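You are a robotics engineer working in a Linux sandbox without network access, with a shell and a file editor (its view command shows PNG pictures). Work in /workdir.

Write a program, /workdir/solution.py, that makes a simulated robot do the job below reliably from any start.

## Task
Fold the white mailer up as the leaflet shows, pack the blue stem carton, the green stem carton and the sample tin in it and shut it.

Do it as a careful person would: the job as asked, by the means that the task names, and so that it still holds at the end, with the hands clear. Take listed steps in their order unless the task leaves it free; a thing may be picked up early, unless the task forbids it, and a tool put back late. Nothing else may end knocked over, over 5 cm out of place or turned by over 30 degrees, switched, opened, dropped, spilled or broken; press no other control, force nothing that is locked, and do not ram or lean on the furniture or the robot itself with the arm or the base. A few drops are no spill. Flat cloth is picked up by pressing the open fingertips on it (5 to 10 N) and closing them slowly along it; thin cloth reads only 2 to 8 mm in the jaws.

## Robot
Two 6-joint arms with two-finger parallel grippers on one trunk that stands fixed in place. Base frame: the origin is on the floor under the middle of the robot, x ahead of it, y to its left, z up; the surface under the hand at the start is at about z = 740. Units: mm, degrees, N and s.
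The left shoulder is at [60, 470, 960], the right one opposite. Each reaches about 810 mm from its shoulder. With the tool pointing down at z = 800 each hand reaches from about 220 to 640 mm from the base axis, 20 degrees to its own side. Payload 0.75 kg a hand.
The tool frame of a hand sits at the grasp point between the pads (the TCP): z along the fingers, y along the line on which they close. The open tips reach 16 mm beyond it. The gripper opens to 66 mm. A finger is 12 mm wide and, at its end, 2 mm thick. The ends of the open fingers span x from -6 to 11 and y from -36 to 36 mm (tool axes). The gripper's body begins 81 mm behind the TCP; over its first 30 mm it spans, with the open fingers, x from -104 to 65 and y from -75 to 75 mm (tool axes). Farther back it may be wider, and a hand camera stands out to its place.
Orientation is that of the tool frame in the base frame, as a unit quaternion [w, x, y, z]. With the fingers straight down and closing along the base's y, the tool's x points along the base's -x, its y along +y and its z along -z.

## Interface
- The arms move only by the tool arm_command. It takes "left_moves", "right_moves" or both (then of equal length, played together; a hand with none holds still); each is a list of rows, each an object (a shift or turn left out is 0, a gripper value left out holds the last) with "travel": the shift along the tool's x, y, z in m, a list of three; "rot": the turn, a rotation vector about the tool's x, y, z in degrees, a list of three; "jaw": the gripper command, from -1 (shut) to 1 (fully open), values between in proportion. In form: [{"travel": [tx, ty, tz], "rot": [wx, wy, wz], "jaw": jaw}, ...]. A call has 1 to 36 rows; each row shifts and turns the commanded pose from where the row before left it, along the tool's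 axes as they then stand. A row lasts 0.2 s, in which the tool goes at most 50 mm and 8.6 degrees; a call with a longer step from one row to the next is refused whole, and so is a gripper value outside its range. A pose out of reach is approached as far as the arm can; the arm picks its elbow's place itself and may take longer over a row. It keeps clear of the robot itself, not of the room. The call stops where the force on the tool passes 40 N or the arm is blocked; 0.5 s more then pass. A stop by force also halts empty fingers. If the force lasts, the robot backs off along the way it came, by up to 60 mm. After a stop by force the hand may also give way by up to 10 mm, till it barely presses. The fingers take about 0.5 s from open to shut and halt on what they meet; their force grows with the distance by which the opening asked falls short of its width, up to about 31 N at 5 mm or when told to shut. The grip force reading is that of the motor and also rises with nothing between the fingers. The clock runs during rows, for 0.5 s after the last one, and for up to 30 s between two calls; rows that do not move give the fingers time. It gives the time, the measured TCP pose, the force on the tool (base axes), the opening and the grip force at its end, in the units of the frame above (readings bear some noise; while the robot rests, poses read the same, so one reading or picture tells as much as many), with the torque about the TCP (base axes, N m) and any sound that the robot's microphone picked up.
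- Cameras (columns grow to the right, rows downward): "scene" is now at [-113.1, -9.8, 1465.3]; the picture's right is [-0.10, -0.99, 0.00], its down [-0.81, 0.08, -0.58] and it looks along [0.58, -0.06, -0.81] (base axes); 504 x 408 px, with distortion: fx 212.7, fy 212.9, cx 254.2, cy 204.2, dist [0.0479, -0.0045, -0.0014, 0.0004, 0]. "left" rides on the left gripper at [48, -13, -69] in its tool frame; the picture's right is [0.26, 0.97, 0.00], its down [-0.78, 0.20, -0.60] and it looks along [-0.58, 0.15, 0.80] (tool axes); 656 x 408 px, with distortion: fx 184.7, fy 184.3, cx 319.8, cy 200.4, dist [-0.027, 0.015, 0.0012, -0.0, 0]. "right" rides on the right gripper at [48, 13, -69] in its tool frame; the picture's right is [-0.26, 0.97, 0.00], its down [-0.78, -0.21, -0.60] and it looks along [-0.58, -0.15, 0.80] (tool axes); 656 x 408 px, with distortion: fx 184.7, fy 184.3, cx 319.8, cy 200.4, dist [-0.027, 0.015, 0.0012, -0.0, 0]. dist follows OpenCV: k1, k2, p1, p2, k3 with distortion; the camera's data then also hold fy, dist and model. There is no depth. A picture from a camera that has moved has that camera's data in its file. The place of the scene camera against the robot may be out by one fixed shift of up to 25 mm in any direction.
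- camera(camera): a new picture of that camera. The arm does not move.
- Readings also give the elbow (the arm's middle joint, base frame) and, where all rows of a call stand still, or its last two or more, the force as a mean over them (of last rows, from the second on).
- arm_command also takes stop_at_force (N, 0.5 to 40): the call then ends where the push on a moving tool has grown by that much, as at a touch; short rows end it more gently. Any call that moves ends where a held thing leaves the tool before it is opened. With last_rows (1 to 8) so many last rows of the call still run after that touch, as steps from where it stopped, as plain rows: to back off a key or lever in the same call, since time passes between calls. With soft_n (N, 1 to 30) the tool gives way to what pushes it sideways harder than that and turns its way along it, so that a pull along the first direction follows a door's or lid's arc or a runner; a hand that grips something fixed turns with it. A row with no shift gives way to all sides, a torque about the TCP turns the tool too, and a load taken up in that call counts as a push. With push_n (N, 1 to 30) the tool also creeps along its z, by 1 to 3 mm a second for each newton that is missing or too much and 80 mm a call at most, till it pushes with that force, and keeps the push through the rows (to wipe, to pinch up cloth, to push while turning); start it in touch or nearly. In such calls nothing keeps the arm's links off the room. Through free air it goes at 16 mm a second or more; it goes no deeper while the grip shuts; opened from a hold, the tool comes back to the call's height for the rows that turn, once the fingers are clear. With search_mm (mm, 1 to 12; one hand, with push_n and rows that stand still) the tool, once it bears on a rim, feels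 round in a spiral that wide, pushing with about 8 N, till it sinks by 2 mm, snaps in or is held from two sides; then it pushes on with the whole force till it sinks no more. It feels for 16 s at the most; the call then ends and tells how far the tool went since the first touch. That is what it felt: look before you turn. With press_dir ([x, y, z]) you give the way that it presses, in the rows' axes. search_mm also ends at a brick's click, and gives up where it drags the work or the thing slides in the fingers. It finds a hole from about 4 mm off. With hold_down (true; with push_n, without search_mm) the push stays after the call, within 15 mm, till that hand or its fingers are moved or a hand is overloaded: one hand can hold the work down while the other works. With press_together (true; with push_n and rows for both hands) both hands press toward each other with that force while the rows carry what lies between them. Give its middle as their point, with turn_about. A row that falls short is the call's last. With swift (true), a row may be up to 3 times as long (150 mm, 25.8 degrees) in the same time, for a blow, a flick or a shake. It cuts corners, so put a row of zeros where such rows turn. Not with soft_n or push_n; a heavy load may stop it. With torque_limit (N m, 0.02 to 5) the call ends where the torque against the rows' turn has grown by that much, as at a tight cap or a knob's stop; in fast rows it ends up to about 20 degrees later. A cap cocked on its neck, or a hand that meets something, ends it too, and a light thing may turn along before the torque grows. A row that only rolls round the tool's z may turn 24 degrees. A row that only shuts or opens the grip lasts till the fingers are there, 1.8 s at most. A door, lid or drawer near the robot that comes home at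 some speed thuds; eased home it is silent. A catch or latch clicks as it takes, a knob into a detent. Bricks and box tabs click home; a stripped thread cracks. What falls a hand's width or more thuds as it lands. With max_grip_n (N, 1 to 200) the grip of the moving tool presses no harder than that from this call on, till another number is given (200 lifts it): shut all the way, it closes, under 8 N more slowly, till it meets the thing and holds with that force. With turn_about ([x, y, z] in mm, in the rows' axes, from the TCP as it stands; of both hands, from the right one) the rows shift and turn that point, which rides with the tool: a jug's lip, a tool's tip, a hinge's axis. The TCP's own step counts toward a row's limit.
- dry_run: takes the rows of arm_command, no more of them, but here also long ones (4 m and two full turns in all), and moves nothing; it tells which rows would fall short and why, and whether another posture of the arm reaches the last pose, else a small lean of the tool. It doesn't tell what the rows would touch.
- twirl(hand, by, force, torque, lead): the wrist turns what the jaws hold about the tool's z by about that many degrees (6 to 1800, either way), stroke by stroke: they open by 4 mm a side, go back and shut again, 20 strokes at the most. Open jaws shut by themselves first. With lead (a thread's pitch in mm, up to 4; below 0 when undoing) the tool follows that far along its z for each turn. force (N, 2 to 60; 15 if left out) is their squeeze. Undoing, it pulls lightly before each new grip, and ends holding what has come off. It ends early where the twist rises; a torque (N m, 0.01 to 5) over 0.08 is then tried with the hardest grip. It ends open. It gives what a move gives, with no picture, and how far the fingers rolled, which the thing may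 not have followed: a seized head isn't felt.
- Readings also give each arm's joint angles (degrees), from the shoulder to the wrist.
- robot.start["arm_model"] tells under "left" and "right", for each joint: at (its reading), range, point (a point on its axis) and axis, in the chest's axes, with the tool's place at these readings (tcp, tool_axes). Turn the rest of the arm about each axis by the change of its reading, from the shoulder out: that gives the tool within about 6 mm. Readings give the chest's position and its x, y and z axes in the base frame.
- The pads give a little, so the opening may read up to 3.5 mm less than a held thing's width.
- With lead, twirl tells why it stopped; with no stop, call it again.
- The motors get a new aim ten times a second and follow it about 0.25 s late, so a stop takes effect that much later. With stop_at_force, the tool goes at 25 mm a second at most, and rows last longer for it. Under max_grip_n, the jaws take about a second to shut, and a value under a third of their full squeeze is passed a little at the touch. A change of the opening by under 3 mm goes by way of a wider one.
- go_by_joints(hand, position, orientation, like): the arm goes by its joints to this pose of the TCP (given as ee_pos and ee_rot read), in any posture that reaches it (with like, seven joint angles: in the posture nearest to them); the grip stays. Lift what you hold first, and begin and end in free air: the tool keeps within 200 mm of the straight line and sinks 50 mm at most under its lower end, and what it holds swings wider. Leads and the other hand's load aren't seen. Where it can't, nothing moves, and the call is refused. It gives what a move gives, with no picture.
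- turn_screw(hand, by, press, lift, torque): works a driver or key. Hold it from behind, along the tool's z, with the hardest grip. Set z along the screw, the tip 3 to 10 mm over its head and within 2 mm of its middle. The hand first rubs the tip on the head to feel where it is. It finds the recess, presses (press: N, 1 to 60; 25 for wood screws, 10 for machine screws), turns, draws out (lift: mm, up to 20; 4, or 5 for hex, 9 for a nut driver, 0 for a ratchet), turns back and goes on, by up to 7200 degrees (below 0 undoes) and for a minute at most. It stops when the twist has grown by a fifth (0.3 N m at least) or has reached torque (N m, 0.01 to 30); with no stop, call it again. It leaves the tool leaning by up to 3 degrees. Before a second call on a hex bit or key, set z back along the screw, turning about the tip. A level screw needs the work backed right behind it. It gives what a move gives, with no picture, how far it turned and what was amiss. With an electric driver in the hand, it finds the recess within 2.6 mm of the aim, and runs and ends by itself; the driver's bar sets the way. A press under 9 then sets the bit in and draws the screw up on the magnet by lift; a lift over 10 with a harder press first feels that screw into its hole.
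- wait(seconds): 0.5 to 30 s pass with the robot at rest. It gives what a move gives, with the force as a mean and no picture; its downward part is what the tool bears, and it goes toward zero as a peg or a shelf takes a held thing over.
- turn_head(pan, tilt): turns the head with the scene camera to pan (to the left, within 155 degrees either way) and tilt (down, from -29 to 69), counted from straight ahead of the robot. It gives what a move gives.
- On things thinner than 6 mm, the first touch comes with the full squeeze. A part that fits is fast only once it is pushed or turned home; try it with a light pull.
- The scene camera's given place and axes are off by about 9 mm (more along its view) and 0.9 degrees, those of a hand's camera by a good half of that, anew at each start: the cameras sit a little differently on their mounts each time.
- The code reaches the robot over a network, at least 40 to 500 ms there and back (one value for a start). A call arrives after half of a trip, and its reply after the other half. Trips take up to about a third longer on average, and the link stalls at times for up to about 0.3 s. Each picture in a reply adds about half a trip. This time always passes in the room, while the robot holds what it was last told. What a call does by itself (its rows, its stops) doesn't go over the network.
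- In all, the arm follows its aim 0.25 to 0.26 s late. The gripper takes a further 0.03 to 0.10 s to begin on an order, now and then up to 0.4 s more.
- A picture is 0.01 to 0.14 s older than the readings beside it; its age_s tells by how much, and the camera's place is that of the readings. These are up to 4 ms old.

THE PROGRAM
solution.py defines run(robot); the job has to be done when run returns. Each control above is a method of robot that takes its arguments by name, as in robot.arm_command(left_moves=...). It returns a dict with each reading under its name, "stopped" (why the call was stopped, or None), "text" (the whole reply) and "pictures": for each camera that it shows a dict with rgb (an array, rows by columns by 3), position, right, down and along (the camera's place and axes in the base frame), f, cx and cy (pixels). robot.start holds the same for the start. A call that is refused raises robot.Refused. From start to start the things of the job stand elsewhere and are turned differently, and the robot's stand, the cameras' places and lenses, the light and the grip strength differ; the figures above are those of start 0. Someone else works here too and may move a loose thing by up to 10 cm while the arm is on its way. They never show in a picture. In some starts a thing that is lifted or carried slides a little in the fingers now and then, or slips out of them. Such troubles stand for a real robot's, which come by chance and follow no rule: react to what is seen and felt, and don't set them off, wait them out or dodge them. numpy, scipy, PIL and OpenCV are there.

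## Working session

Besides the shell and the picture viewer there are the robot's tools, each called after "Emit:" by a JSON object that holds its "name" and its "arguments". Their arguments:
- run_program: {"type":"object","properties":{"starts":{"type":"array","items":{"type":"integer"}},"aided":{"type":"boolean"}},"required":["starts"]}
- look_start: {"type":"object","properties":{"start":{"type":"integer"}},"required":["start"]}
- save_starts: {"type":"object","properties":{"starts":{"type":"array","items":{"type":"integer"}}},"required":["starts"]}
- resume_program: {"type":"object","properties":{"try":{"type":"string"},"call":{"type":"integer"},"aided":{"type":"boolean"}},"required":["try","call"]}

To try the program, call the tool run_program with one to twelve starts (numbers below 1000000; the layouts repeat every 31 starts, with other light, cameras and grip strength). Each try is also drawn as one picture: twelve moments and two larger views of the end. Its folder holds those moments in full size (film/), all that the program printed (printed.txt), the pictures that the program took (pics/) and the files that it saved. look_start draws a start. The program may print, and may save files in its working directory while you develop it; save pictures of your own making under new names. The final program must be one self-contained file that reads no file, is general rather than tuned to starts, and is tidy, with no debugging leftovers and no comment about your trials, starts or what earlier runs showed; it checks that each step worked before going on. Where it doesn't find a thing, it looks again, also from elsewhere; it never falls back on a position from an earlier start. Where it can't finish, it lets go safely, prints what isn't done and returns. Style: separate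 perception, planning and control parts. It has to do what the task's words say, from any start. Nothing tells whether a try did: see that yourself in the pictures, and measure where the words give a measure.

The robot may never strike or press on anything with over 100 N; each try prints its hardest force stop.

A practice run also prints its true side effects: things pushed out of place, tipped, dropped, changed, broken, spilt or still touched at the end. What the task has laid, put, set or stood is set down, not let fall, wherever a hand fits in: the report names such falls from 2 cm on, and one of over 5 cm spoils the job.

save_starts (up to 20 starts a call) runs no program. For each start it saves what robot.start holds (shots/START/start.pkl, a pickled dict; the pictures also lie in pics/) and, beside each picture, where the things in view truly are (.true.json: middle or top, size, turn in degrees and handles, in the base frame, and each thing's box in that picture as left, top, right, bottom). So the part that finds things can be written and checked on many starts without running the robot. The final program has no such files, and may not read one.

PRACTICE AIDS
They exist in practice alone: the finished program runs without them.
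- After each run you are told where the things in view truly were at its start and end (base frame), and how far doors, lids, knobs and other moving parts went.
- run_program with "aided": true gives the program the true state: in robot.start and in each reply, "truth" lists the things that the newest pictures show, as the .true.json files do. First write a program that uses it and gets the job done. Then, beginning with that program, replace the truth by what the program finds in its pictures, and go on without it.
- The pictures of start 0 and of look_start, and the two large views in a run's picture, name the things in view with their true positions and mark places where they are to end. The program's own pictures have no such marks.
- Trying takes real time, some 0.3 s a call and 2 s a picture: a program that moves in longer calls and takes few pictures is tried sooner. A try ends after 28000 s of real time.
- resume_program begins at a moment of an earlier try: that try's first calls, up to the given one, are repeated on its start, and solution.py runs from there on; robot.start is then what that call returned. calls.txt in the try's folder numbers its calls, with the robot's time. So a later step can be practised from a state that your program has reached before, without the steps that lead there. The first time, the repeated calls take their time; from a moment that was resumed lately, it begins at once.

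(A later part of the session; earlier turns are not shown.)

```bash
def rolling_force(mailer, hand, hem):
    inner = f"{hand} inner"
    return folding_force(with_side(mailer, hand, 90, hem), inner, inner, (SIDE[hand] * 204, 0)) * (1 if hem <= 90 else UP)


def hooking_side(mailer, hand, outer, gap):
    """A hand's pose with its inner finger outside the free edge of a side that stands half up."""
    outward = SIDE[hand] * mailer.frame[:3, 0]
    edge = apply(mailer.changed({f"{hand} outer": outer}).panel_frames()[f"{hand} inner"], (SIDE[hand] * 220, 0, -HALF_THICK))
    rotation = rolling(mailer, hand, outer, 0)[0][:3, :3] @ turn(SIDE[hand] * UP * np.interp(outer, (30, 60), (15, 0)))
    return fingertip_at(edge + gap * outward - 22 * UP, rotation, FULL_OPENING, -outward)


def clamping_side(mailer, hand, x, tilt):
    """A hand's pose with its fingertips low down on both faces of a rolled side wall."""
    return mailer.frame @ pose((SIDE[hand] * x, -7, 6), turn(X_AXIS * 11) @ leaning(hand, tilt, 0, 90))


def pinching_tuck(mailer, hand, lid, tuck, depth=30):
    """A hand's pose with the tuck flap between its fingers, which reach in from the side."""
    frame = mailer.changed({"lid": lid, "tuck": tuck}).panel_frames()["tuck"]
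    return frame @ pose((SIDE[hand] * (72 - depth), 260, 0), attitude(-SIDE[hand] * X_AXIS, Y_AXIS))


def straddling(mailer, hand, lid, tuck, depth, tilt):
    """Pose, opening and push with one fingertip on the lid and the other that far down the tuck flap."""
    state = mailer.changed({"lid": lid, "tuck": tuck})
    frames, spot = state.panel_frames(), (SIDE[hand] * 20, PANELS["tuck"].pivot[1] + depth)
    rotation = mailer.frame[:3, :3] @ leaning(hand, tilt, -90, 180)
    across, normal = mailer.frame[:3, :3] @ turn(X_AXIS * tilt) @ Y_AXIS, frames["lid"][:3, 2]
    tip = apply(frames["tuck"], (*spot, -HALF_THICK))
    opening = (apply(frames["lid"], (0, 200, -HALF_THICK)) - tip) @ normal / (across @ normal)
    push = (0.7 * folding_force(state, "tuck", "tuck", spot)
            + np.clip((lid - 50) / 20, 0, 1) * folding_force(state, "lid", "lid", (0, 175)))
    return pose(tip + across * opening / 2, rotation), opening, push


def pressing_lid(mailer, hand, angle, opening):
    """A hand's pose with its rear finger on the lid and the other in front of the mailer."""
    y, tilt = blend({72: (190, 18), 80: (203, 14), 86: (205, 10)}, angle)
    return touching(mailer.changed({"lid": angle}), "lid", (SIDE[hand] * 20, y), leaning(hand, tilt, -90, 180), opening=opening)
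EOF
cat > src/57_table.py <<'EOF'
# ======================================================================
# Planning: where the blank and the things go
# ======================================================================

HOME = {"x": 383.0, "y": -10.0, "yaw": -90.0}  # where both hands reach all of the blank
HANDS_ROOM = (295.0, 135.0)  # half the size of the space that the hands need beside it
GRASP_HEIGHT, GRASP_LEAN = 5.0, 12.0


def gap_to_blank(mailer, block):
    points = apply(inverse(mailer.frame), filled(block, 5))
    return min(panel.outside_by(points).min() for panel in PANELS.values())


def ways_home(mailer):
    """Sequences of places that lead the blank home: turning as it shifts, earlier, or later."""
    def place(shift, twist):
        shares = {"x": max(shift, twist), "y": shift, "yaw": twist}
        return mailer.changed({name: mailer[name] + share * (HOME[name] - mailer[name]) for name, share in shares.items()})

    return [[place(np.clip(share - bow * share * (1 - share), 0, 1), np.clip(share + bow * share * (1 - share), 0, 1))
             for share in np.linspace(0, 1, 9)] for bow in (0, 0.7, -0.7, 1.5, -1.5)]


def next_slide(mailer, blocks):
    """The place to slide the blank toward next; it is chosen too far, since the blank lags behind the fingers."""
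    way = max(ways_home(mailer), key=lambda way: min([25] + [gap_to_blank(place, block) for place in way[2:] for block in blocks]))
    near = [place for place in way[2:] if distance(place.frame, mailer.frame) < 70 and abs(place["yaw"] - mailer["yaw"]) < 16]
    goal = near[-1] if near else way[1]
    return mailer.changed({name: mailer[name] + 1.25 * (goal[name] - mailer[name]) for name in HOME})


def sliding_pose(mailer, hand, shoulder):
    """A hand's pose with its fingertips on its own side of the flat blank."""
    spot = apply(mailer.frame, (SIDE[hand] * 150, 0, 3))
    outward = unit((spot - shoulder) * (1, 1, 0))
    return pose(spot, attitude(0.33 * outward - UP, -outward))


def is_in_the_way(mailer, block):
    x, y, _ = np.abs(apply(inverse(Mailer(HOME).frame), filled(block, 5))).T
    return (((x < HANDS_ROOM[0]) & (y < HANDS_ROOM[1] - 20 * (block[0, 1] > 0))).any()
            or min(gap_to_blank(place, block) for place in ways_home(mailer)[0][(8 if block[0, 1] > 0 else 2):]) < 20)


def waiting_place(mailer, thing, blocks):
    """A place out of the way: on the narrow left end of the table beside the lid, else the nearest free one."""
    if thing.place[1, 3] > HOME["y"]:
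        return pose((HOME["x"] + 178, HOME["y"] + 180, TABLE_Z))
    places = [pose(point, thing.place[:3, :3]) for point in cuboid(range(300, 600, 20), range(-480, -310, 20), [TABLE_Z])]
    for place in sorted(places, key=lambda place: distance(place, thing.place)):
        if (not is_in_the_way(mailer, thing.block(shifted(place, 20 * Y_AXIS)))
                and all(cdist(filled(thing.block(place), 4), filled(block, 4)).min() > 40 for block in blocks)):
            return place
    raise StepFailed(f"there is no room for the {thing.name}")


def grasp_pose(place):
    """The hand's pose that holds a thing across its width, leaning toward the thing's negative x."""
    return place @ pose(GRASP_HEIGHT * UP, turn(-Y_AXIS * GRASP_LEAN) @ attitude(-UP, -X_AXIS))


def facing_away(thing, shoulder, blocks):
    """The thing's place with x away from a shoulder; a round thing's is turned to keep the fingers off the others."""
    outward = (thing.place[:3, 3] - shoulder) * (1, 1, 0)
    if thing.colour is not None:
        return thing.place @ pose(rotation=turn(UP * 180 * (thing.place[:3, 0] @ outward < 0)))
    places = [pose(thing.place[:3, 3], turn(UP * (bearing(outward) + angle))) for angle in (0, 25, -25, 50, -50, 75, -75)]
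    fingers = cuboid([0], (-40, 40), [0])
    return max(places, key=lambda place: min([25] + [cdist(apply(place, fingers), filled(block, 8)).min() for block in blocks]))


def place_in_mailer(mailer, hand, x, y, z=0.0):
    return mailer.frame @ pose((x, y, HALF_THICK + z), turn(UP * 180 * (hand == "right")))


def carrying_path(mailer, hand, start, end):
    """Places of a thing on its way: low over the table, and over the side wall where that stands."""
    if mailer[f"{hand} outer"] < 45:
        return [shifted(start, 28 * UP), shifted(end, 28 * UP)]
    gate = place_in_mailer(mailer, hand, SIDE[hand] * 180, 0)
    corners = [start, end] if distance(start, end) < 120 else [start, gate, end]
    places = [nudged(first, share * difference(last, first)) for first, last in zip(corners, corners[1:])
              for share in np.linspace(0, 1, 4, endpoint=False)] + [end]
    heights = [np.interp(abs((inverse(mailer.frame) @ place)[0, 3]), (200, 270), (WALL + 16, 28)) for place in places]
    return [shifted(place, (TABLE_Z + height - place[2, 3]) * UP) for place, height in zip(places, heights)]


def lies_clear_inside(mailer, thing):
    """Whether a thing lies in the mailer and leaves room for the wings and the tuck flap."""
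    x, y, _ = apply(inverse(mailer.frame), thing.block()).T
    return np.abs(x).max() < LID_X - 6 and -FLOOR_Y + 16 < y.min() and y.max() < FLOOR_Y + 5
EOF
sed -i 's/^from scipy.spatial.transform/from scipy.spatial.distance import cdist\nfrom scipy.spatial.transform/' src/00_head.py
git init -q 2>/dev/null; rm src/60_job.py
cat > src/60_workplace.py <<'EOF'
# ======================================================================
# The job: looking, moving about and holding
# ======================================================================


class Workplace:
    """The robot's hands and cameras, and what it knows of the mailer and the things."""

    def __init__(self, robot):
        self.robot = robot
        self.hands = Hands(robot)
        self.mailer = None
        self.things = things_to_pack()
        self.holds = dict.fromkeys(HANDS)
        self.scene_step = np.zeros(6)

    # ---- looking

    def view(self, camera, spread=(0.5, 0.15)):
        picture = self.robot.camera(camera=camera)["pictures"][camera]
        if camera == "scene":
            view = View(picture, nudged(reported_camera(picture), self.scene_step), spread)
        else:
            view = View(picture, self.hands[camera].model.camera(self.hands[camera].joints), spread)
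        for hand, arm in self.hands.arms.items():
            blocks = arm.model.blocks(arm.joints, arm.opening)
            view.hide(blocks[:4] if hand == camera else blocks)
        return view

    def sight_flat_blank(self):
        for pan, tilt in ((-10, 52), (5, 60), (-25, 45)):
            self.hands.take(self.robot.turn_head(pan=pan, tilt=tilt))
            scene = self.view("scene", (9, 0.9))
            fit = find_flat_blank(scene)
            if fit.agreement > 0.7:
                return scene, fit.mailer
        raise StepFailed("the flat mailer is not to be seen")

    def survey(self, hand, calibration):
        """Look at the blank from all round with one hand's camera; tell how often it was seen well."""
        arm, views, seen = self.hands[hand], [], 0
        for target in survey_poses(arm.model, calibration.mailer):
            self.hands.swing(hand, [arm.goal, arm.model.posture(target)])
            views.append(self.view(hand, (10, 6 if seen < 3 else 2)))
            fit = locate_camera(views[-1], calibration.mailer)
            if fit.agreement > 0.85 and fit.found.sum() > 100:
                calibration.add_sighting(hand, arm.joints, fit)
                calibration.solve()
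                seen += 1
        calibration.add_mount(hand, *locate_fingers(views, arm.model.camera_mount, arm.opening))
        self.hands.swing(hand, [arm.goal, arm.model.posture(parking_pose(hand))])
        return seen

    def calibrate(self):
        """Learn the errors of the arms and the cameras from the flat blank."""
        for hand in HANDS:
            self.hands.restart_at(hand, parking_pose(hand))
        for _ in range(3):
            scene, blank = self.sight_flat_blank()
            calibration = Calibration({hand: self.hands[hand].model for hand in HANDS}, blank)
            seen = [self.survey(hand, calibration) for hand in ("right", "left")]
            if min(seen) >= 6 and distance(self.sight_flat_blank()[1].frame, blank.frame) < 4 and calibration.solve().max() < 2:
                self.mailer = calibration.mailer
                self.scene_step = difference(locate_camera(scene, self.mailer).cameras[0], scene.reported)
                return
        raise StepFailed("the cameras do not agree on where the mailer lies")

    def look(self, *cameras, expect=None):
        """Bring the mailer's model up to date; `expect` gives the least, likely and greatest angle of changed creases."""
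        expect = expect or {}
        guess = self.mailer.changed({name: likely for name, (_, likely, _) in expect.items()})
        ranges = {name: (least, greatest) for name, (least, _, greatest) in expect.items()}
        views = {camera: self.view(camera) for camera in cameras}
        fit = refit_mailer(list(views.values()), guess, ranges)
        if fit.agreement < 0.6:
            views = [views.get(camera) or self.view(camera) for camera in ("scene", *HANDS)]
            fits = [refit_mailer(views, start, ranges) for start in (guess, search_mailer(views[0], guess, ranges))]
            fit = max(fits, key=lambda each: each.agreement)
        if fit.agreement < 0.45:
            raise StepFailed("the mailer does not look as it should")
        self.mailer = fit.mailer.changed({name: guess[name] for name in CREASES if not fit.confirms(name)})
        return fit

    def inspect(self, hand, expect):
        """See what a hand has done, from a second place too if the first crease named does not show."""
        self.hands.grip(hand, FULL_OPENING)
        if not self.look(hand, "scene", expect=expect).confirms(next(iter(expect))):
            self.approach(hand, viewpoint(self.mailer, hand), FULL_OPENING)
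            self.look(*HANDS, "scene", expect=expect)

    def blocks(self, but=None):
        return [thing.block() for thing in self.things if thing is not but and thing.place is not None]

    def spot(self, hand, thing, around, floor):
        """Look for a thing near a point with a hand's camera."""
        place = find_thing(self.view(hand), thing, around - 150, around + 150, floor, 1.0)
        thing.place = thing.place if place is None else place
        return place is not None

    def search(self, thing):
        """Look for a thing all over the table: with the scene camera, then with the hands' cameras."""
        self.park()
        thing.place = find_thing(self.view("scene"), thing, *TABLE_CORNERS, TABLE_Z, 2.0)
        for x, y in ((self.mailer["x"], self.mailer["y"]), (340, -350), (520, -330), (520, -150), (340, 150), (520, 150)):
            if thing.place is None:
                point = np.array((x, y, TABLE_Z))
                hand = self.nearest_hand(point)
                place = pose(point + 110 * UP, turn(UP * bearing(point - self.hands[hand].model.shoulder)))
                self.approach(hand, grasp_pose(place), FULL_OPENING)
                self.spot(hand, thing, point, TABLE_Z)
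                self.park()
        if thing.place is None:
            raise StepFailed(f"the {thing.name} is not to be seen")

    # ---- moving about

    def nearest_hand(self, point):
        return min(HANDS, key=lambda hand: np.linalg.norm(point - self.hands[hand].model.shoulder))

    def withdraw(self, hand, height):
        here = self.hands[hand].goal_pose
        self.hands.move(hand, shifted(here, 10 * UP), pace=SLOW)
        self.hands.move(hand, shifted(here, max(11, TABLE_Z + height - here[2, 3]) * UP), pace=25)

    def back_off(self, hand, length):
        self.hands.move(hand, backed(self.hands[hand].goal_pose, length))

    def approach(self, hand, target, opening):
        """Go to a pose in free air, round whatever stands in the way."""
        self.let_go(hand)
        arm, frame = self.hands[hand], self.mailer.frame
        here, aside = arm.goal_pose, SIDE[hand] * frame[:3, 0]
        beside = frame @ pose((SIDE[hand] * 240, -30, 170), leaning(hand, 10, 0, 250))
        shifts = [60 * UP, 80 * aside + 40 * UP, 140 * UP, 170 * aside + 60 * UP]
        detours = [[shifted(here, shift), shifted(target, shift)] for shift in shifts] + [[beside]]
        detours += [[shifted(here, shift), beside] + last for shift in shifts for last in ([], [shifted(target, 70 * UP)])]
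        surroundings = Surroundings(arm, self.hands[OTHER[hand]], self.mailer, self.blocks())
        self.hands.swing(hand, surroundings.route(target, opening, detours), opening)

    def line_up(self, hand, plan, height, opening):
        """Go above a pose that `plan` lays out on the mailer, and make sure that the mailer is still there."""
        for _ in range(3):
            target = plan()
            self.approach(hand, shifted(target, height * UP), opening)
            self.look(*[hand] + ["scene"] * (opening < FULL_OPENING))
            if distance(plan(), target) < 8:
                return plan()
        raise StepFailed("the mailer does not stay in its place")

    def park(self, *hands):
        for hand in hands or sorted(HANDS, key=lambda hand: self.holds[hand] is not None):
            if distance(self.hands[hand].goal_pose, parking_pose(hand)) > 20:
                self.approach(hand, parking_pose(hand), FULL_OPENING)

    # ---- holding the mailer

    def is_holding(self, hand, hold):
        arm = self.hands[hand]
        return self.holds[hand] == hold and distance(arm.pose, arm.goal_pose) < 8 and abs((arm.pose - arm.goal_pose)[2, 3]) < 4.5

    def let_go(self, hand):
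        hold, self.holds[hand] = self.holds[hand], None
        if hold == "front wall":
            self.hands.lean_on(hand, np.zeros(3))
            self.hands.close_gently(hand, 20)
        if hold is not None:
            self.withdraw(hand, 115)

    def hold_down(self, hand, spot, lean, opening=40, height=110):
        """Press the card on the table with both fingertips."""
        if not self.is_holding(hand, spot):
            target = self.line_up(hand, lambda: pressing(self.mailer, hand, spot, leaning(hand, *lean), opening), height, opening)
            self.holds[hand] = spot
            self.hands.move(hand, shifted(target, 8 * UP), pace=25)
            self.hands.move(hand, target, pace=3, push=-18 * UP)

    def hold_by_side(self, hand, spot=(81.5, -18), lean=(28, 0, 180), opening=48):
        """Press the mailer on the table by the top of a finished side wall."""
        def plan():
            return shifted(pressing(self.mailer, hand, spot, leaning(hand, *lean), opening), (WALL - 0.5) * UP)

        for _ in range(3):
            if self.is_holding(hand, spot):
                return
            target = self.line_up(hand, plan, 40, opening)
            self.holds[hand] = spot
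            self.hands.move(hand, shifted(target, 7 * UP))
            self.hands.settle(hand)
            self.hands.move(hand, target, pace=2)
            self.hands.lean_on(hand, -3 * SIDE[hand] * self.mailer.frame[:3, 0] - 25 * UP)
        if not self.is_holding(hand, spot):
            raise StepFailed(f"the {hand} hand slips off the side wall")

    def hold_by_front(self, hand):
        """Clamp the front wall and press the floor behind it on the table."""
        def plan():
            return pressing(self.mailer, hand, (-12, -FLOOR_Y), leaning(hand, 18, 0, 180), 0)

        if not self.is_holding(hand, "front wall"):
            target = self.line_up(hand, plan, WALL + 30, 22)
            self.holds[hand] = "front wall"
            self.hands.move(hand, shifted(target, 6 * UP))
            self.hands.settle(hand)
            self.hands.close_gently(hand, 5)
            self.hands.move(hand, target, pace=2)
            self.hands.lean_on(hand, -22 * UP)
            self.hands.grip(hand, 0)
        if not self.is_holding(hand, "front wall"):
            raise StepFailed(f"the {hand} hand did not get down astride the front wall")

    def brace(self, hand):
        """Let the holding hand lean against a push from the other side."""
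        arm = self.hands[hand]
        self.hands.move(hand, arm.goal_pose, push=arm.push * UP - 3 * SIDE[hand] * self.mailer.frame[:3, 0])

    # ---- working the card

    def push_round(self, stroke, first, last, pace=4.0):
        angles = angles_between(first, last)
        self.hands.move(stroke.hand, *map(stroke.pose, angles), pace=pace, push=list(map(stroke.force, angles)))

    def ease_off(self, stroke, first, last):
        self.hands.move(stroke.hand, *map(stroke.pose, angles_between(first, last)), pace=6)

    def crease(self, stroke, lead, farthest, slack):
        """Fold a panel far enough and long enough for it to keep part of the fold."""
        first = self.mailer[stroke.name]
        start = stroke.pose(first + stroke.face * lead)
        self.approach(stroke.hand, backed(start, 65), 0)
        self.hands.move(stroke.hand, start)
        self.push_round(stroke, first, farthest)
        self.hands.rest(SETTING_TIME)
        self.ease_off(stroke, farthest, slack)
        self.back_off(stroke.hand, 80)

    def lift_edge(self, hand, name, spot, angle, press):
        """Carry the free edge of a flat panel upward on the pad of a finger that presses against it."""
        def beside():
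            return edge_path(self.mailer, name, spot, rotation, [self.mailer[name]], -3, FULL_OPENING)[0]

        rotation = leaning(hand, 12.4, 0, 270)
        start = self.line_up(hand, beside, 80, FULL_OPENING)
        self.hands.move(hand, shifted(start, 8 * UP), pace=20)
        self.hands.move(hand, start, pace=2.5, push=-2 * UP)
        opening = FULL_OPENING - 2 * (press + 3)
        self.hands.close_gently(hand, opening)
        angles = angles_between(self.mailer[name] + 5, angle)
        self.hands.move(hand, *edge_path(self.mailer, name, spot, rotation, angles, press, opening), pace=2, push=UP)
        self.hands.grip(hand, FULL_OPENING)

    # ---- handling the things

    def pick_up(self, thing):
        """Take hold of a thing; give the hand that holds it."""
        for _ in range(5):
            if thing.place is None:
                self.search(thing)
            hand = self.nearest_hand(thing.place[:3, 3])
            arm = self.hands[hand]
            expected = facing_away(thing, arm.model.shoulder, self.blocks(thing))
            self.approach(hand, shifted(grasp_pose(expected), 90 * UP), FULL_OPENING)
            if not self.spot(hand, thing, expected[:3, 3], expected[2, 3]):
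                thing.place = None
            elif distance(thing.place, expected) < 25:
                thing.place = facing_away(thing, arm.model.shoulder, self.blocks(thing))
                grasp = grasp_pose(thing.place)
                self.hands.move(hand, shifted(grasp, (thing.height + 8) * UP), opening=thing.width + 22)
                self.hands.settle(hand, 2)
                self.hands.move(hand, grasp, pace=SLOW)
                if distance(arm.pose, grasp) < 7:
                    self.hands.settle(hand, 1.5, 1)
                    self.hands.grip(hand, 0, max_grip_n=15)
                    if self.has_hold_of(hand, thing):
                        return hand
                self.release(hand, thing.width + 22)
        raise StepFailed(f"the {thing.name} could not be picked up")

    def has_hold_of(self, hand, thing):
        return abs(self.hands[hand].opening - thing.width) < 5

    def release(self, hand, opening):
        self.hands.grip(hand, opening, max_grip_n=200)
        self.withdraw(hand, 100)

    def carry(self, hand, thing, place, opening):
        """Carry the held thing to a place, set it down and see where it lies."""
        path, thing.place = carrying_path(self.mailer, hand, thing.place, place), None
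        for part in (path[:1], path[1:]):
            if self.has_hold_of(hand, thing):
                self.hands.move(hand, *map(grasp_pose, part), pace=16)
        if not self.has_hold_of(hand, thing):
            self.release(hand, FULL_OPENING)
            return
        self.hands.settle(hand, 1.5, 2)
        self.hands.move(hand, grasp_pose(shifted(place, 7 * UP)), pace=10)
        self.hands.move(hand, grasp_pose(shifted(place, -UP)), pace=2.5, push=-UP)
        self.release(hand, opening)
        self.hands.grip(hand, FULL_OPENING)
        self.spot(hand, thing, place[:3, 3], place[2, 3])
EOF
cat > src/70_job.py <<'EOF'
# ======================================================================
# The job: its steps
# ======================================================================


class Job:
    """The steps of the leaflet; each is repeated until the cameras show that it has worked."""

    def __init__(self, robot):
        self.work = Workplace(robot)
        self.hands = self.work.hands
        self.troubles = StepFailed, robot.Refused
        self.locked = set()

    @property
    def mailer(self):
        return self.work.mailer

    def steps(self):
        """What each step is for, the test of it, and the action with its arguments."""
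        def folded(name, angle):
            return lambda: self.mailer[name] >= angle

        def packed(thing):
            return lambda: thing.place is not None and lies_clear_inside(self.mailer, thing)

        work = self.work
        yield "find the mailer", lambda: self.mailer is not None, work.calibrate
        for thing in work.things:
            yield f"put the {thing.name} aside", functools.partial(self.is_aside, thing), self.put_aside, thing
        yield "lay the blank straight", self.is_home, self.slide_blank
        for wall in ("back", "front"):
            yield f"raise the {wall} wall", folded(wall, 37), self.raise_wall, wall
        for wall in ("back", "front"):
            yield f"stand the {wall} wall up", folded(wall, 84), self.crease_wall, wall
        for side in ("right", "left"):
            for wall in ("back", "front"):
                yield f"fold the {side} {wall} ear in", folded(f"{side} {wall} ear", 72), self.fold_ear, side, wall
            yield f"lock the {side} side wall", functools.partial(self.locked.__contains__, side), self.close_side, side
        yield "bend the lid back", lambda: self.mailer["lid"] < -28, self.bend_lid_back
        first, second, tin = work.things
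        yield f"pack the {first.name}", packed(first), self.pack, first
        yield f"push the {first.name} to the back", functools.partial(self.is_at_back, first), self.push_to_back, first
        for thing in (second, tin):
            yield f"pack the {thing.name}", packed(thing), self.pack, thing
        yield "crease the tuck flap", lambda: self.mailer["tuck"] > 62 and self.mailer["lid"] > -12, self.crease_tuck
        for side in HANDS:
            yield f"fold the {side} wing in", folded(f"{side} wing", 85), self.fold_wing, side
        yield "shut the lid", folded("lid", 87), self.shut_lid

    def do(self, what, is_done, action, *arguments):
        for _ in range(ATTEMPTS):
            if is_done():
                return
            try:
                action(*arguments)
            except self.troubles as trouble:
                print(f"Trouble while trying to {what}: {trouble}")
                self.recover()
        if not is_done():
            raise StepFailed(f"{ATTEMPTS} attempts were not enough")

    def free_hands(self):
        """Let go of everything and take the hands away."""
        for hand in sorted(HANDS, key=lambda hand: self.work.holds[hand] is not None):
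            with contextlib.suppress(*self.troubles):
                self.work.let_go(hand)
                arm = self.hands[hand]
                if distance(arm.goal_pose, parking_pose(hand)) > 20:
                    self.hands.grip(hand, arm.opening + 10, max_grip_n=200)
                    self.work.back_off(hand, 70)
            with contextlib.suppress(*self.troubles):
                if self.mailer is not None:
                    self.work.park(hand)

    def recover(self):
        """After a mishap: take the hands away and look at the whole mailer afresh."""
        self.free_hands()
        if self.mailer is not None:
            with contextlib.suppress(*self.troubles):
                self.work.look("scene")
                for hand in HANDS:
                    self.work.approach(hand, shifted(viewpoint(self.mailer, hand), 30 * UP), FULL_OPENING)
                loose = [name for name in CREASES if "wing" in name or name.split()[0] not in self.locked]
                self.work.look(*HANDS, "scene", expect={name: (-45, self.mailer[name], 105) for name in loose if "top" not in name})

    # ---- making room

    def is_aside(self, thing):
        return thing.place is not None and not is_in_the_way(self.mailer, thing.block())

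    def put_aside(self, thing):
        work = self.work
        if thing.place is None:
            work.search(thing)
        if not self.is_aside(thing):
            hand = work.pick_up(thing)
            work.carry(hand, thing, waiting_place(self.mailer, thing, work.blocks(thing)), thing.width + 20)

    def is_home(self):
        return distance(self.mailer.frame, Mailer(HOME).frame) < 6 and abs(self.mailer["yaw"] - HOME["yaw"]) < 2

    def slide_blank(self):
        """Draw the flat blank over the table under the fingertips of both hands."""
        work, hands = self.work, self.hands
        for _ in range(4):
            spots = {hand: sliding_pose(self.mailer, hand, hands[hand].model.shoulder) for hand in HANDS}
            for hand in HANDS:
                if distance(hands[hand].goal_pose, shifted(spots[hand], 60 * UP)) > 45:
                    work.approach(hand, shifted(spots[hand], 60 * UP), 30)
            motion = next_slide(self.mailer, work.blocks()).frame @ inverse(self.mailer.frame)
            hands.follow({hand: [shifted(spots[hand], 7 * UP)] for hand in HANDS}, opening=30)
            hands.follow({hand: [spots[hand]] for hand in HANDS}, pace=3, push=-4 * UP)
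            hands.follow({hand: [motion @ spots[hand]] for hand in HANDS}, pace=6, push=-4 * UP)
            hands.follow({hand: [shifted(motion @ spots[hand], height * UP) for height in (15, 60)] for hand in HANDS},
                         opening=[30, FULL_OPENING])
            work.look("scene")
            if self.is_home():
                return

    # ---- front and back walls

    def raise_wall(self, wall):
        """Curl a wall's ear up, slide a finger under it to the wall, and lift the wall."""
        work, hands, ear, way = self.work, self.hands, f"right {wall} ear", WAY[wall]
        work.hold_down("left", *{"back": ((5, 5), (27.3, -54.5, 125.5)), "front": ((10, 6), (36.9, 0, 180))}[wall])
        work.brace("left")
        for _ in range(4):
            if self.mailer[ear] < 6.5 and self.mailer[wall] < 10:
                work.lift_edge("right", ear, (135.1, way * 75), *((44, 11) if self.mailer[ear] < 2.5 else (34, 6)))
                work.withdraw("right", 70)
                work.look("right", expect={ear: (-1, 8, 30)})
        if self.mailer[ear] < 6.5 and self.mailer[wall] < 10:
            return
        mailer, y, inward = self.mailer, WEDGE_Y[wall], -self.mailer.frame[:3, 0]
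        work.approach("right", wedging(mailer, 145, way * 88, 40), FULL_OPENING)
        hands.move("right", wedging(mailer, 142, way * 88, 8))
        hands.move("right", wedging(mailer, 141, way * 88, 1.5), pace=3)
        hands.settle("right", 1.5)
        hands.move("right", wedging(mailer, 122, way * 90, 2), pace=4)
        if (hands["right"].goal_pose - hands["right"].pose)[:3, 3] @ inward < 8:
            hands.move("right", wedging(mailer, 100, y, 2.5), wedging(mailer, 80, y, 2.5), wedging(mailer, 73, y, 3),
                       pace=4, push=[0 * UP, 0 * UP, 2 * UP + 4 * inward])
            x = np.clip((inverse(mailer.frame) @ hands["right"].pose)[0, 3] + 14, 72, 78)
            angles = angles_between(15, 100)
            pushes = [folding_force(mailer.changed({wall: angle}), wall, wall, (x, y)) + (x - 72) * inward for angle in angles]
            hands.move("right", *[prying(mailer, wall, angle, x) for angle in angles], pace=3, push=pushes)
            hands.rest(SETTING_TIME)
            hands.move("right", *[prying(mailer, wall, angle, 72) for angle in angles_between(100, 45)], pace=6)
        work.back_off("right", 90)
        work.inspect("right", {wall: (-1, 50, 75), ear: (-1, 16, 35)})

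    def crease_wall(self, wall):
        """Lay a wall nearly flat on the floor, so that it springs back to upright."""
        work, hands = self.work, self.hands
        work.hold_down("left", (145, 0), (40, 0, 180), height=60)
        stroke = wall_stroke(self.mailer, wall)
        if wall == "back":
            path, pushes = laying_back_wall(self.mailer)
            work.approach("right", shifted(path[0], 60 * self.mailer.frame[:3, 0] + 30 * UP), 0)
            hands.move("right", path[0])
            hands.move("right", *path, pace=7, push=pushes)
            self.flatten(stroke)
            hands.move("right", *path[::-1][:6], pace=15)
            work.back_off("right", 60)
        else:
            start = stroke.pose(self.mailer[wall] - 8)
            work.approach("right", shifted(start, 100 * UP), 0)
            hands.move("right", start)
            work.push_round(stroke, self.mailer[wall], 140, pace=3)
            work.ease_off(stroke, self.flatten(stroke), 80)
            work.withdraw("right", 110)
        other = "front" if wall == "back" else "back"
        expect = {wall: (30, 91, 110), other: (30, self.mailer[other], 105)}
        expect.update({f"{side} {wall} ear": (-55, -20, 25) for side in HANDS})
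        work.mailer = self.mailer.changed({name: likely for name, (_, likely, _) in expect.items()})
        work.approach("right", viewpoint(self.mailer, "right"), FULL_OPENING)
        work.look(*HANDS, "scene", expect=expect)

    def flatten(self, stroke):
        """Press a wall down step by step, as its crease gives way; tell the angle last aimed at."""
        arm = self.hands[stroke.hand]
        for angle in (145, 148, 150, 152, 153, 154, 156, 158, 160):
            self.hands.move(stroke.hand, stroke.pose(angle), pace=1, push=-12 * UP)
            if wall_angle(self.mailer, stroke.name, arm.pose) > 150:
                break
        self.hands.rest(SETTING_TIME)
        return angle

    # ---- ears and side walls

    def hold_for_side(self, side):
        if OTHER[side] in self.locked:
            self.work.hold_by_side(OTHER[side])
        else:
            self.work.hold_down(OTHER[side], (52, -12), (26, -15, 90), 30, 170)

    def loose_walls(self):
        return {} if self.locked else {wall: (55, self.mailer[wall], 105) for wall in WAY}

    def fold_ear(self, side, wall):
        work, name = self.work, f"{side} {wall} ear"
        if work.holds[side] is not None:
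            work.approach(side, viewpoint(self.mailer, side), FULL_OPENING)
            work.look(side, "scene", expect={f"{side} {each} ear": (-55, self.mailer[f"{side} {each} ear"], 30) for each in WAY})
        self.hold_for_side(side)
        farthest = {"back": 141, "front": 150}[wall] + 5 * (self.mailer[name] > 40)
        work.crease(ear_stroke(self.mailer, side, wall), 14, farthest, 65)
        work.inspect(side, {name: (-45, 87, 115), **self.loose_walls()})

    def right_walls(self, side):
        """Push the front and back walls upright where they lean outward."""
        work, mailer = self.work, self.mailer
        leaning_walls = [wall for wall in ("back", "front") if mailer[wall] < 86]
        for wall in leaning_walls:
            start = righting(mailer, side, wall, mailer[wall], 8)
            work.approach(side, backed(start, 60), 0)
            self.hands.move(side, start)
            self.hands.move(side, *[righting(mailer, side, wall, angle) for angle in angles_between(mailer[wall], 97)], pace=6)
            self.hands.rest(1)
            self.hands.move(side, righting(mailer, side, wall, 80, 8), backed(start, 60), pace=8)
            work.mailer = self.mailer.changed({wall: 89})
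        if leaning_walls:
            work.approach(side, viewpoint(self.mailer, side), FULL_OPENING)
            work.look(side, "scene", expect={wall: (60, self.mailer[wall], 105) for wall in WAY})

    def close_side(self, side):
        """Lift a side, roll its inner wall over the ears and rock it until its tabs click home."""
        work, outer = self.work, f"{side} outer"
        self.hold_for_side(side)
        self.right_walls(side)
        work.brace(OTHER[side])
        for _ in range(3):
            if self.mailer[outer] < 28:
                work.lift_edge(side, outer, (SIDE[side] * 220, 0), 80, 8)
                self.hands.move(side, shifted(self.hands[side].goal_pose, 20 * UP + 70 * SIDE[side] * self.mailer.frame[:3, 0]))
                work.inspect(side, {outer: (-1, 33, 65)})
        if self.mailer[outer] >= 28:
            self.roll_side(side)
            self.lock_side(side)

    def roll_side(self, side):
        work, hands, mailer = self.work, self.hands, self.mailer
        outer, hem = mailer[f"{side} outer"], mailer[f"{side} top"] + mailer[f"{side} inner"]
        if hem < 70:
            start = hooking_side(mailer, side, outer, 12)
            path = [hooking_side(mailer, side, angle, 1) for angle in angles_between(outer, 75, 12)]
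        else:
            start = shifted(rolling(mailer, side, outer - 8, hem)[0], 3 * UP)
            path = [rolling(mailer, side, angle, hem)[0] for angle in angles_between(outer, 80, 12)]
        work.approach(side, shifted(start, 70 * UP), FULL_OPENING)
        hands.move(side, start)
        hands.move(side, *path, rolling(mailer, side, 90, hem + 10)[0], pace=5)
        hems = [angle for angle in range(30, 131, 20) if angle > hem + 10] + [150]
        poses, openings = zip(*[rolling(mailer, side, 90, angle) for angle in hems])
        hands.move(side, *poses, pace=3, opening=openings, push=[rolling_force(mailer, side, angle) for angle in hems])

    def lock_side(self, side):
        work, hands, clicks = self.work, self.hands, self.hands.clicks
        hands.move(side, clamping_side(self.mailer, side, 76, 6), pace=3, opening=[30])
        hands.move(side, clamping_side(self.mailer, side, 85, 3), pace=1.5, opening=[0])
        hands.grip(side, 0)
        for tilt in (-5, 3, -5, 3, -6, 5, -7, 6):
            if hands.clicks < clicks + 2:
                hands.move(side, clamping_side(self.mailer, side, 85, tilt))
        hands.move(side, clamping_side(self.mailer, side, 85, 0))
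        hands.close_gently(side, 30)
        work.withdraw(side, 110)
        outer, top, inner = (90, 81, 98) if hands.clicks > clicks else (58, 52, 52)
        work.mailer = self.mailer.changed({f"{side} top": top, f"{side} back ear": 90, f"{side} front ear": 90})
        work.inspect(side, {f"{side} outer": (30, outer, 95), f"{side} inner": (0, inner, 105)})
        if self.mailer[f"{side} outer"] > 84 and self.mailer[f"{side} top"] + self.mailer[f"{side} inner"] > 170:
            self.locked.add(side)

    # ---- packing

    def bend_lid_back(self):
        """The upright lid would stand in the way of a hand that reaches to the floor."""
        self.work.hold_by_side("right")
        self.work.crease(lid_back_stroke(self.mailer, "left"), 8, -62, -25)
        self.work.inspect("left", {"lid": (-60, -38, 10)})

    def pack(self, thing):
        """The cartons go side by side on the floor, and the tin goes on top of them."""
        work = self.work
        if thing.place is None:
            work.search(thing)
        work.park(OTHER[work.nearest_hand(thing.place[:3, 3])])
        hand = work.pick_up(thing)
        work.look("scene")
        first, second, _ = work.things
        if thing.colour is None:
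            x, y, _ = apply(inverse(self.mailer.frame), (first.place + second.place)[:3, 3] / 2)
            place = place_in_mailer(self.mailer, hand, np.clip(x, -20, 20), np.clip(y, 0, 8), first.height)
        else:
            place = place_in_mailer(self.mailer, hand, 0, 2 if thing is first else -8)
        work.carry(hand, thing, place, thing.width + 5)

    def is_at_back(self, carton):
        return apply(inverse(self.mailer.frame), carton.block())[:, 1].min() > FLOOR_Y - carton.width - 6

    def push_to_back(self, carton):
        def at(y, z):
            return self.mailer.frame @ pose((x, y, z), turn(X_AXIS * 8) @ leaning("left", GRASP_LEAN, 0, 0))

        work, hands = self.work, self.hands
        corners = apply(inverse(self.mailer.frame), carton.block())
        x, near, far = corners[:, 0].mean(), max(corners[:, 1].min() - 8, -24), FLOOR_Y - carton.width - 5
        work.approach("left", at(near, 90), 0)
        hands.move("left", at(near, 30))
        hands.settle("left", 1.5)
        hands.move("left", at(near, 10), at(far, 10), pace=4)
        hands.settle("left", 1.5, 1)
        hands.move("left", at(far - 6, 12), at(0, 100), pace=15)
        hands.grip("left", FULL_OPENING)
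        work.look("left", "scene")
        work.spot("left", carton, self.mailer.frame[:3, 3], carton.place[2, 3])

    # ---- shutting

    def crease_tuck(self):
        """Pinch the tuck flap from the side, stand the lid up by it and fold it over."""
        work, hands = self.work, self.hands
        work.hold_by_front("right")
        mailer, lid, tuck = self.mailer, self.mailer["lid"], self.mailer["tuck"]
        work.approach("left", pinching_tuck(mailer, "left", lid, tuck, -30), 50)
        hands.move("left", pinching_tuck(mailer, "left", lid, tuck))
        hands.settle("left")
        hands.close_gently("left", 0)
        states = [(angle, tuck) for angle in angles_between(lid, 4)] + [(4, angle) for angle in angles_between(tuck, 135)]
        hands.move("left", *[pinching_tuck(mailer, "left", *state) for state in states + [(10, 135), (16, 135)]], pace=5)
        hands.rest(SETTING_TIME)
        states = [(8, 135)] + [(1, angle) for angle in angles_between(135, 80)]
        hands.move("left", *[pinching_tuck(mailer, "left", *state) for state in states], pace=6)
        hands.close_gently("left", 36)
        work.back_off("left", 80)
        work.inspect("left", {"tuck": (-5, 77, 105), "lid": (-50, 0, 25)})

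    def fold_wing(self, side):
        work, name = self.work, f"{side} wing"
        if work.holds[side] is not None:
            work.approach(side, viewpoint(self.mailer, side), FULL_OPENING)
        work.hold_by_front(OTHER[side])
        work.crease(wing_stroke(self.mailer, side), 16, 141 + 7 * (self.mailer[name] > 40), 60)
        work.inspect(side, {name: (-5, 88, 115), "lid": (-25, self.mailer["lid"], 25)})

    def shut_lid(self):
        """Lower the lid, bend the tuck flap in behind the front wall and press the lid home."""
        work, hands = self.work, self.hands
        work.hold_by_side("left", (84, 0), (30, 0, 270), 0)
        if self.mailer["lid"] < 40:
            work.crease(lid_down_stroke(self.mailer, "right"), 6, 78, 35)
            work.inspect("right", {"lid": (-10, 46, 92)})
        if self.mailer["lid"] < 40:
            return
        mailer = self.mailer
        start = straddling(mailer, "right", mailer["lid"], mailer["tuck"], 34, 12)[0]
        work.approach("right", backed(start, 70), FULL_OPENING)
        hands.move("right", backed(start, 3))
        hands.settle("right")
        for state in ((50, 95, 34, 14), (51, 108, 34, 16), (52, 118, 34, 18), (58, 116, 33, 20), (63, 113, 30, 22), (68, 109, 25, 22)):
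            target, opening, push = straddling(mailer, "right", *state)
            hands.move("right", target, pace=2.5, push=push, opening=[opening])
        for angle, push in ((72, 4), (80, 5), (86, 6), (90, 8)):
            hands.move("right", pressing_lid(mailer, "right", angle, 50), pace=2.5, push=-push * UP, opening=[50])
        hands.rest(SETTING_TIME)
        work.withdraw("right", 150)
        work.inspect("right", {"lid": (30, 91, 93), "tuck": (65, 88, 105)})


def run(robot):
    job = Job(robot)
    steps = list(job.steps())
    try:
        while steps:
            job.do(*steps[0])
            steps.pop(0)
        print("The mailer is folded, packed and shut.")
    except StepFailed as trouble:
        print(f"Stopped, since {trouble}. Not done: " + "; ".join(step[0] for step in steps) + ".")
    finally:
        job.free_hands()
EOF
python3 - <<'EOF'
def sub(p,a,b):
    s=open(p).read(); assert a in s,(p,a); open(p,'w').write(s.replace(a,b))
sub('src/00_head.py','import copy\n','import contextlib\nimport copy\n')
sub('src/00_head.py','RAD = np.pi / 180\n','RAD = np.pi / 180\nATTEMPTS = 5\n')
sub('src/10_card.py','SIDE = {','SETTING_TIME = 4.0  # seconds for which a fold is held to take\nSIDE = {')
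sub('src/30_vision.py','return nudged(mount, step), information, weights.mean()','return nudged(mount, step), information')
EOF
cat > build.py <<'EOF'
import glob
open('/workdir/final.py','w').write('\n\n\n'.join(open(f).read().strip('\n') for f in sorted(glob.glob('/workdir/src/*.py')))+'\n')
EOF
python3 build.py && python3 -c "
import final as f, numpy as np
print(f.attitude((-.3,.42,-1),(-.3,.42,0)).round(2)); print(f.leaning('right',27.3,-54.5,125.5).round(2))
print((f.inverse(f.Mailer().frame)@f.wedging(f.Mailer(),73,103,3))[:3,3])"; wc final.py
```

```text
[[-0.52  0.81 -0.27]
 [ 0.72  0.58  0.37]
 [ 0.46  0.   -0.89]]
[[-0.52  0.81 -0.27]
 [ 0.72  0.58  0.37]
 [ 0.46  0.   -0.89]]
[ 54.26481246 103.          30.16602194]
  2199  12766 111330 final.py
```

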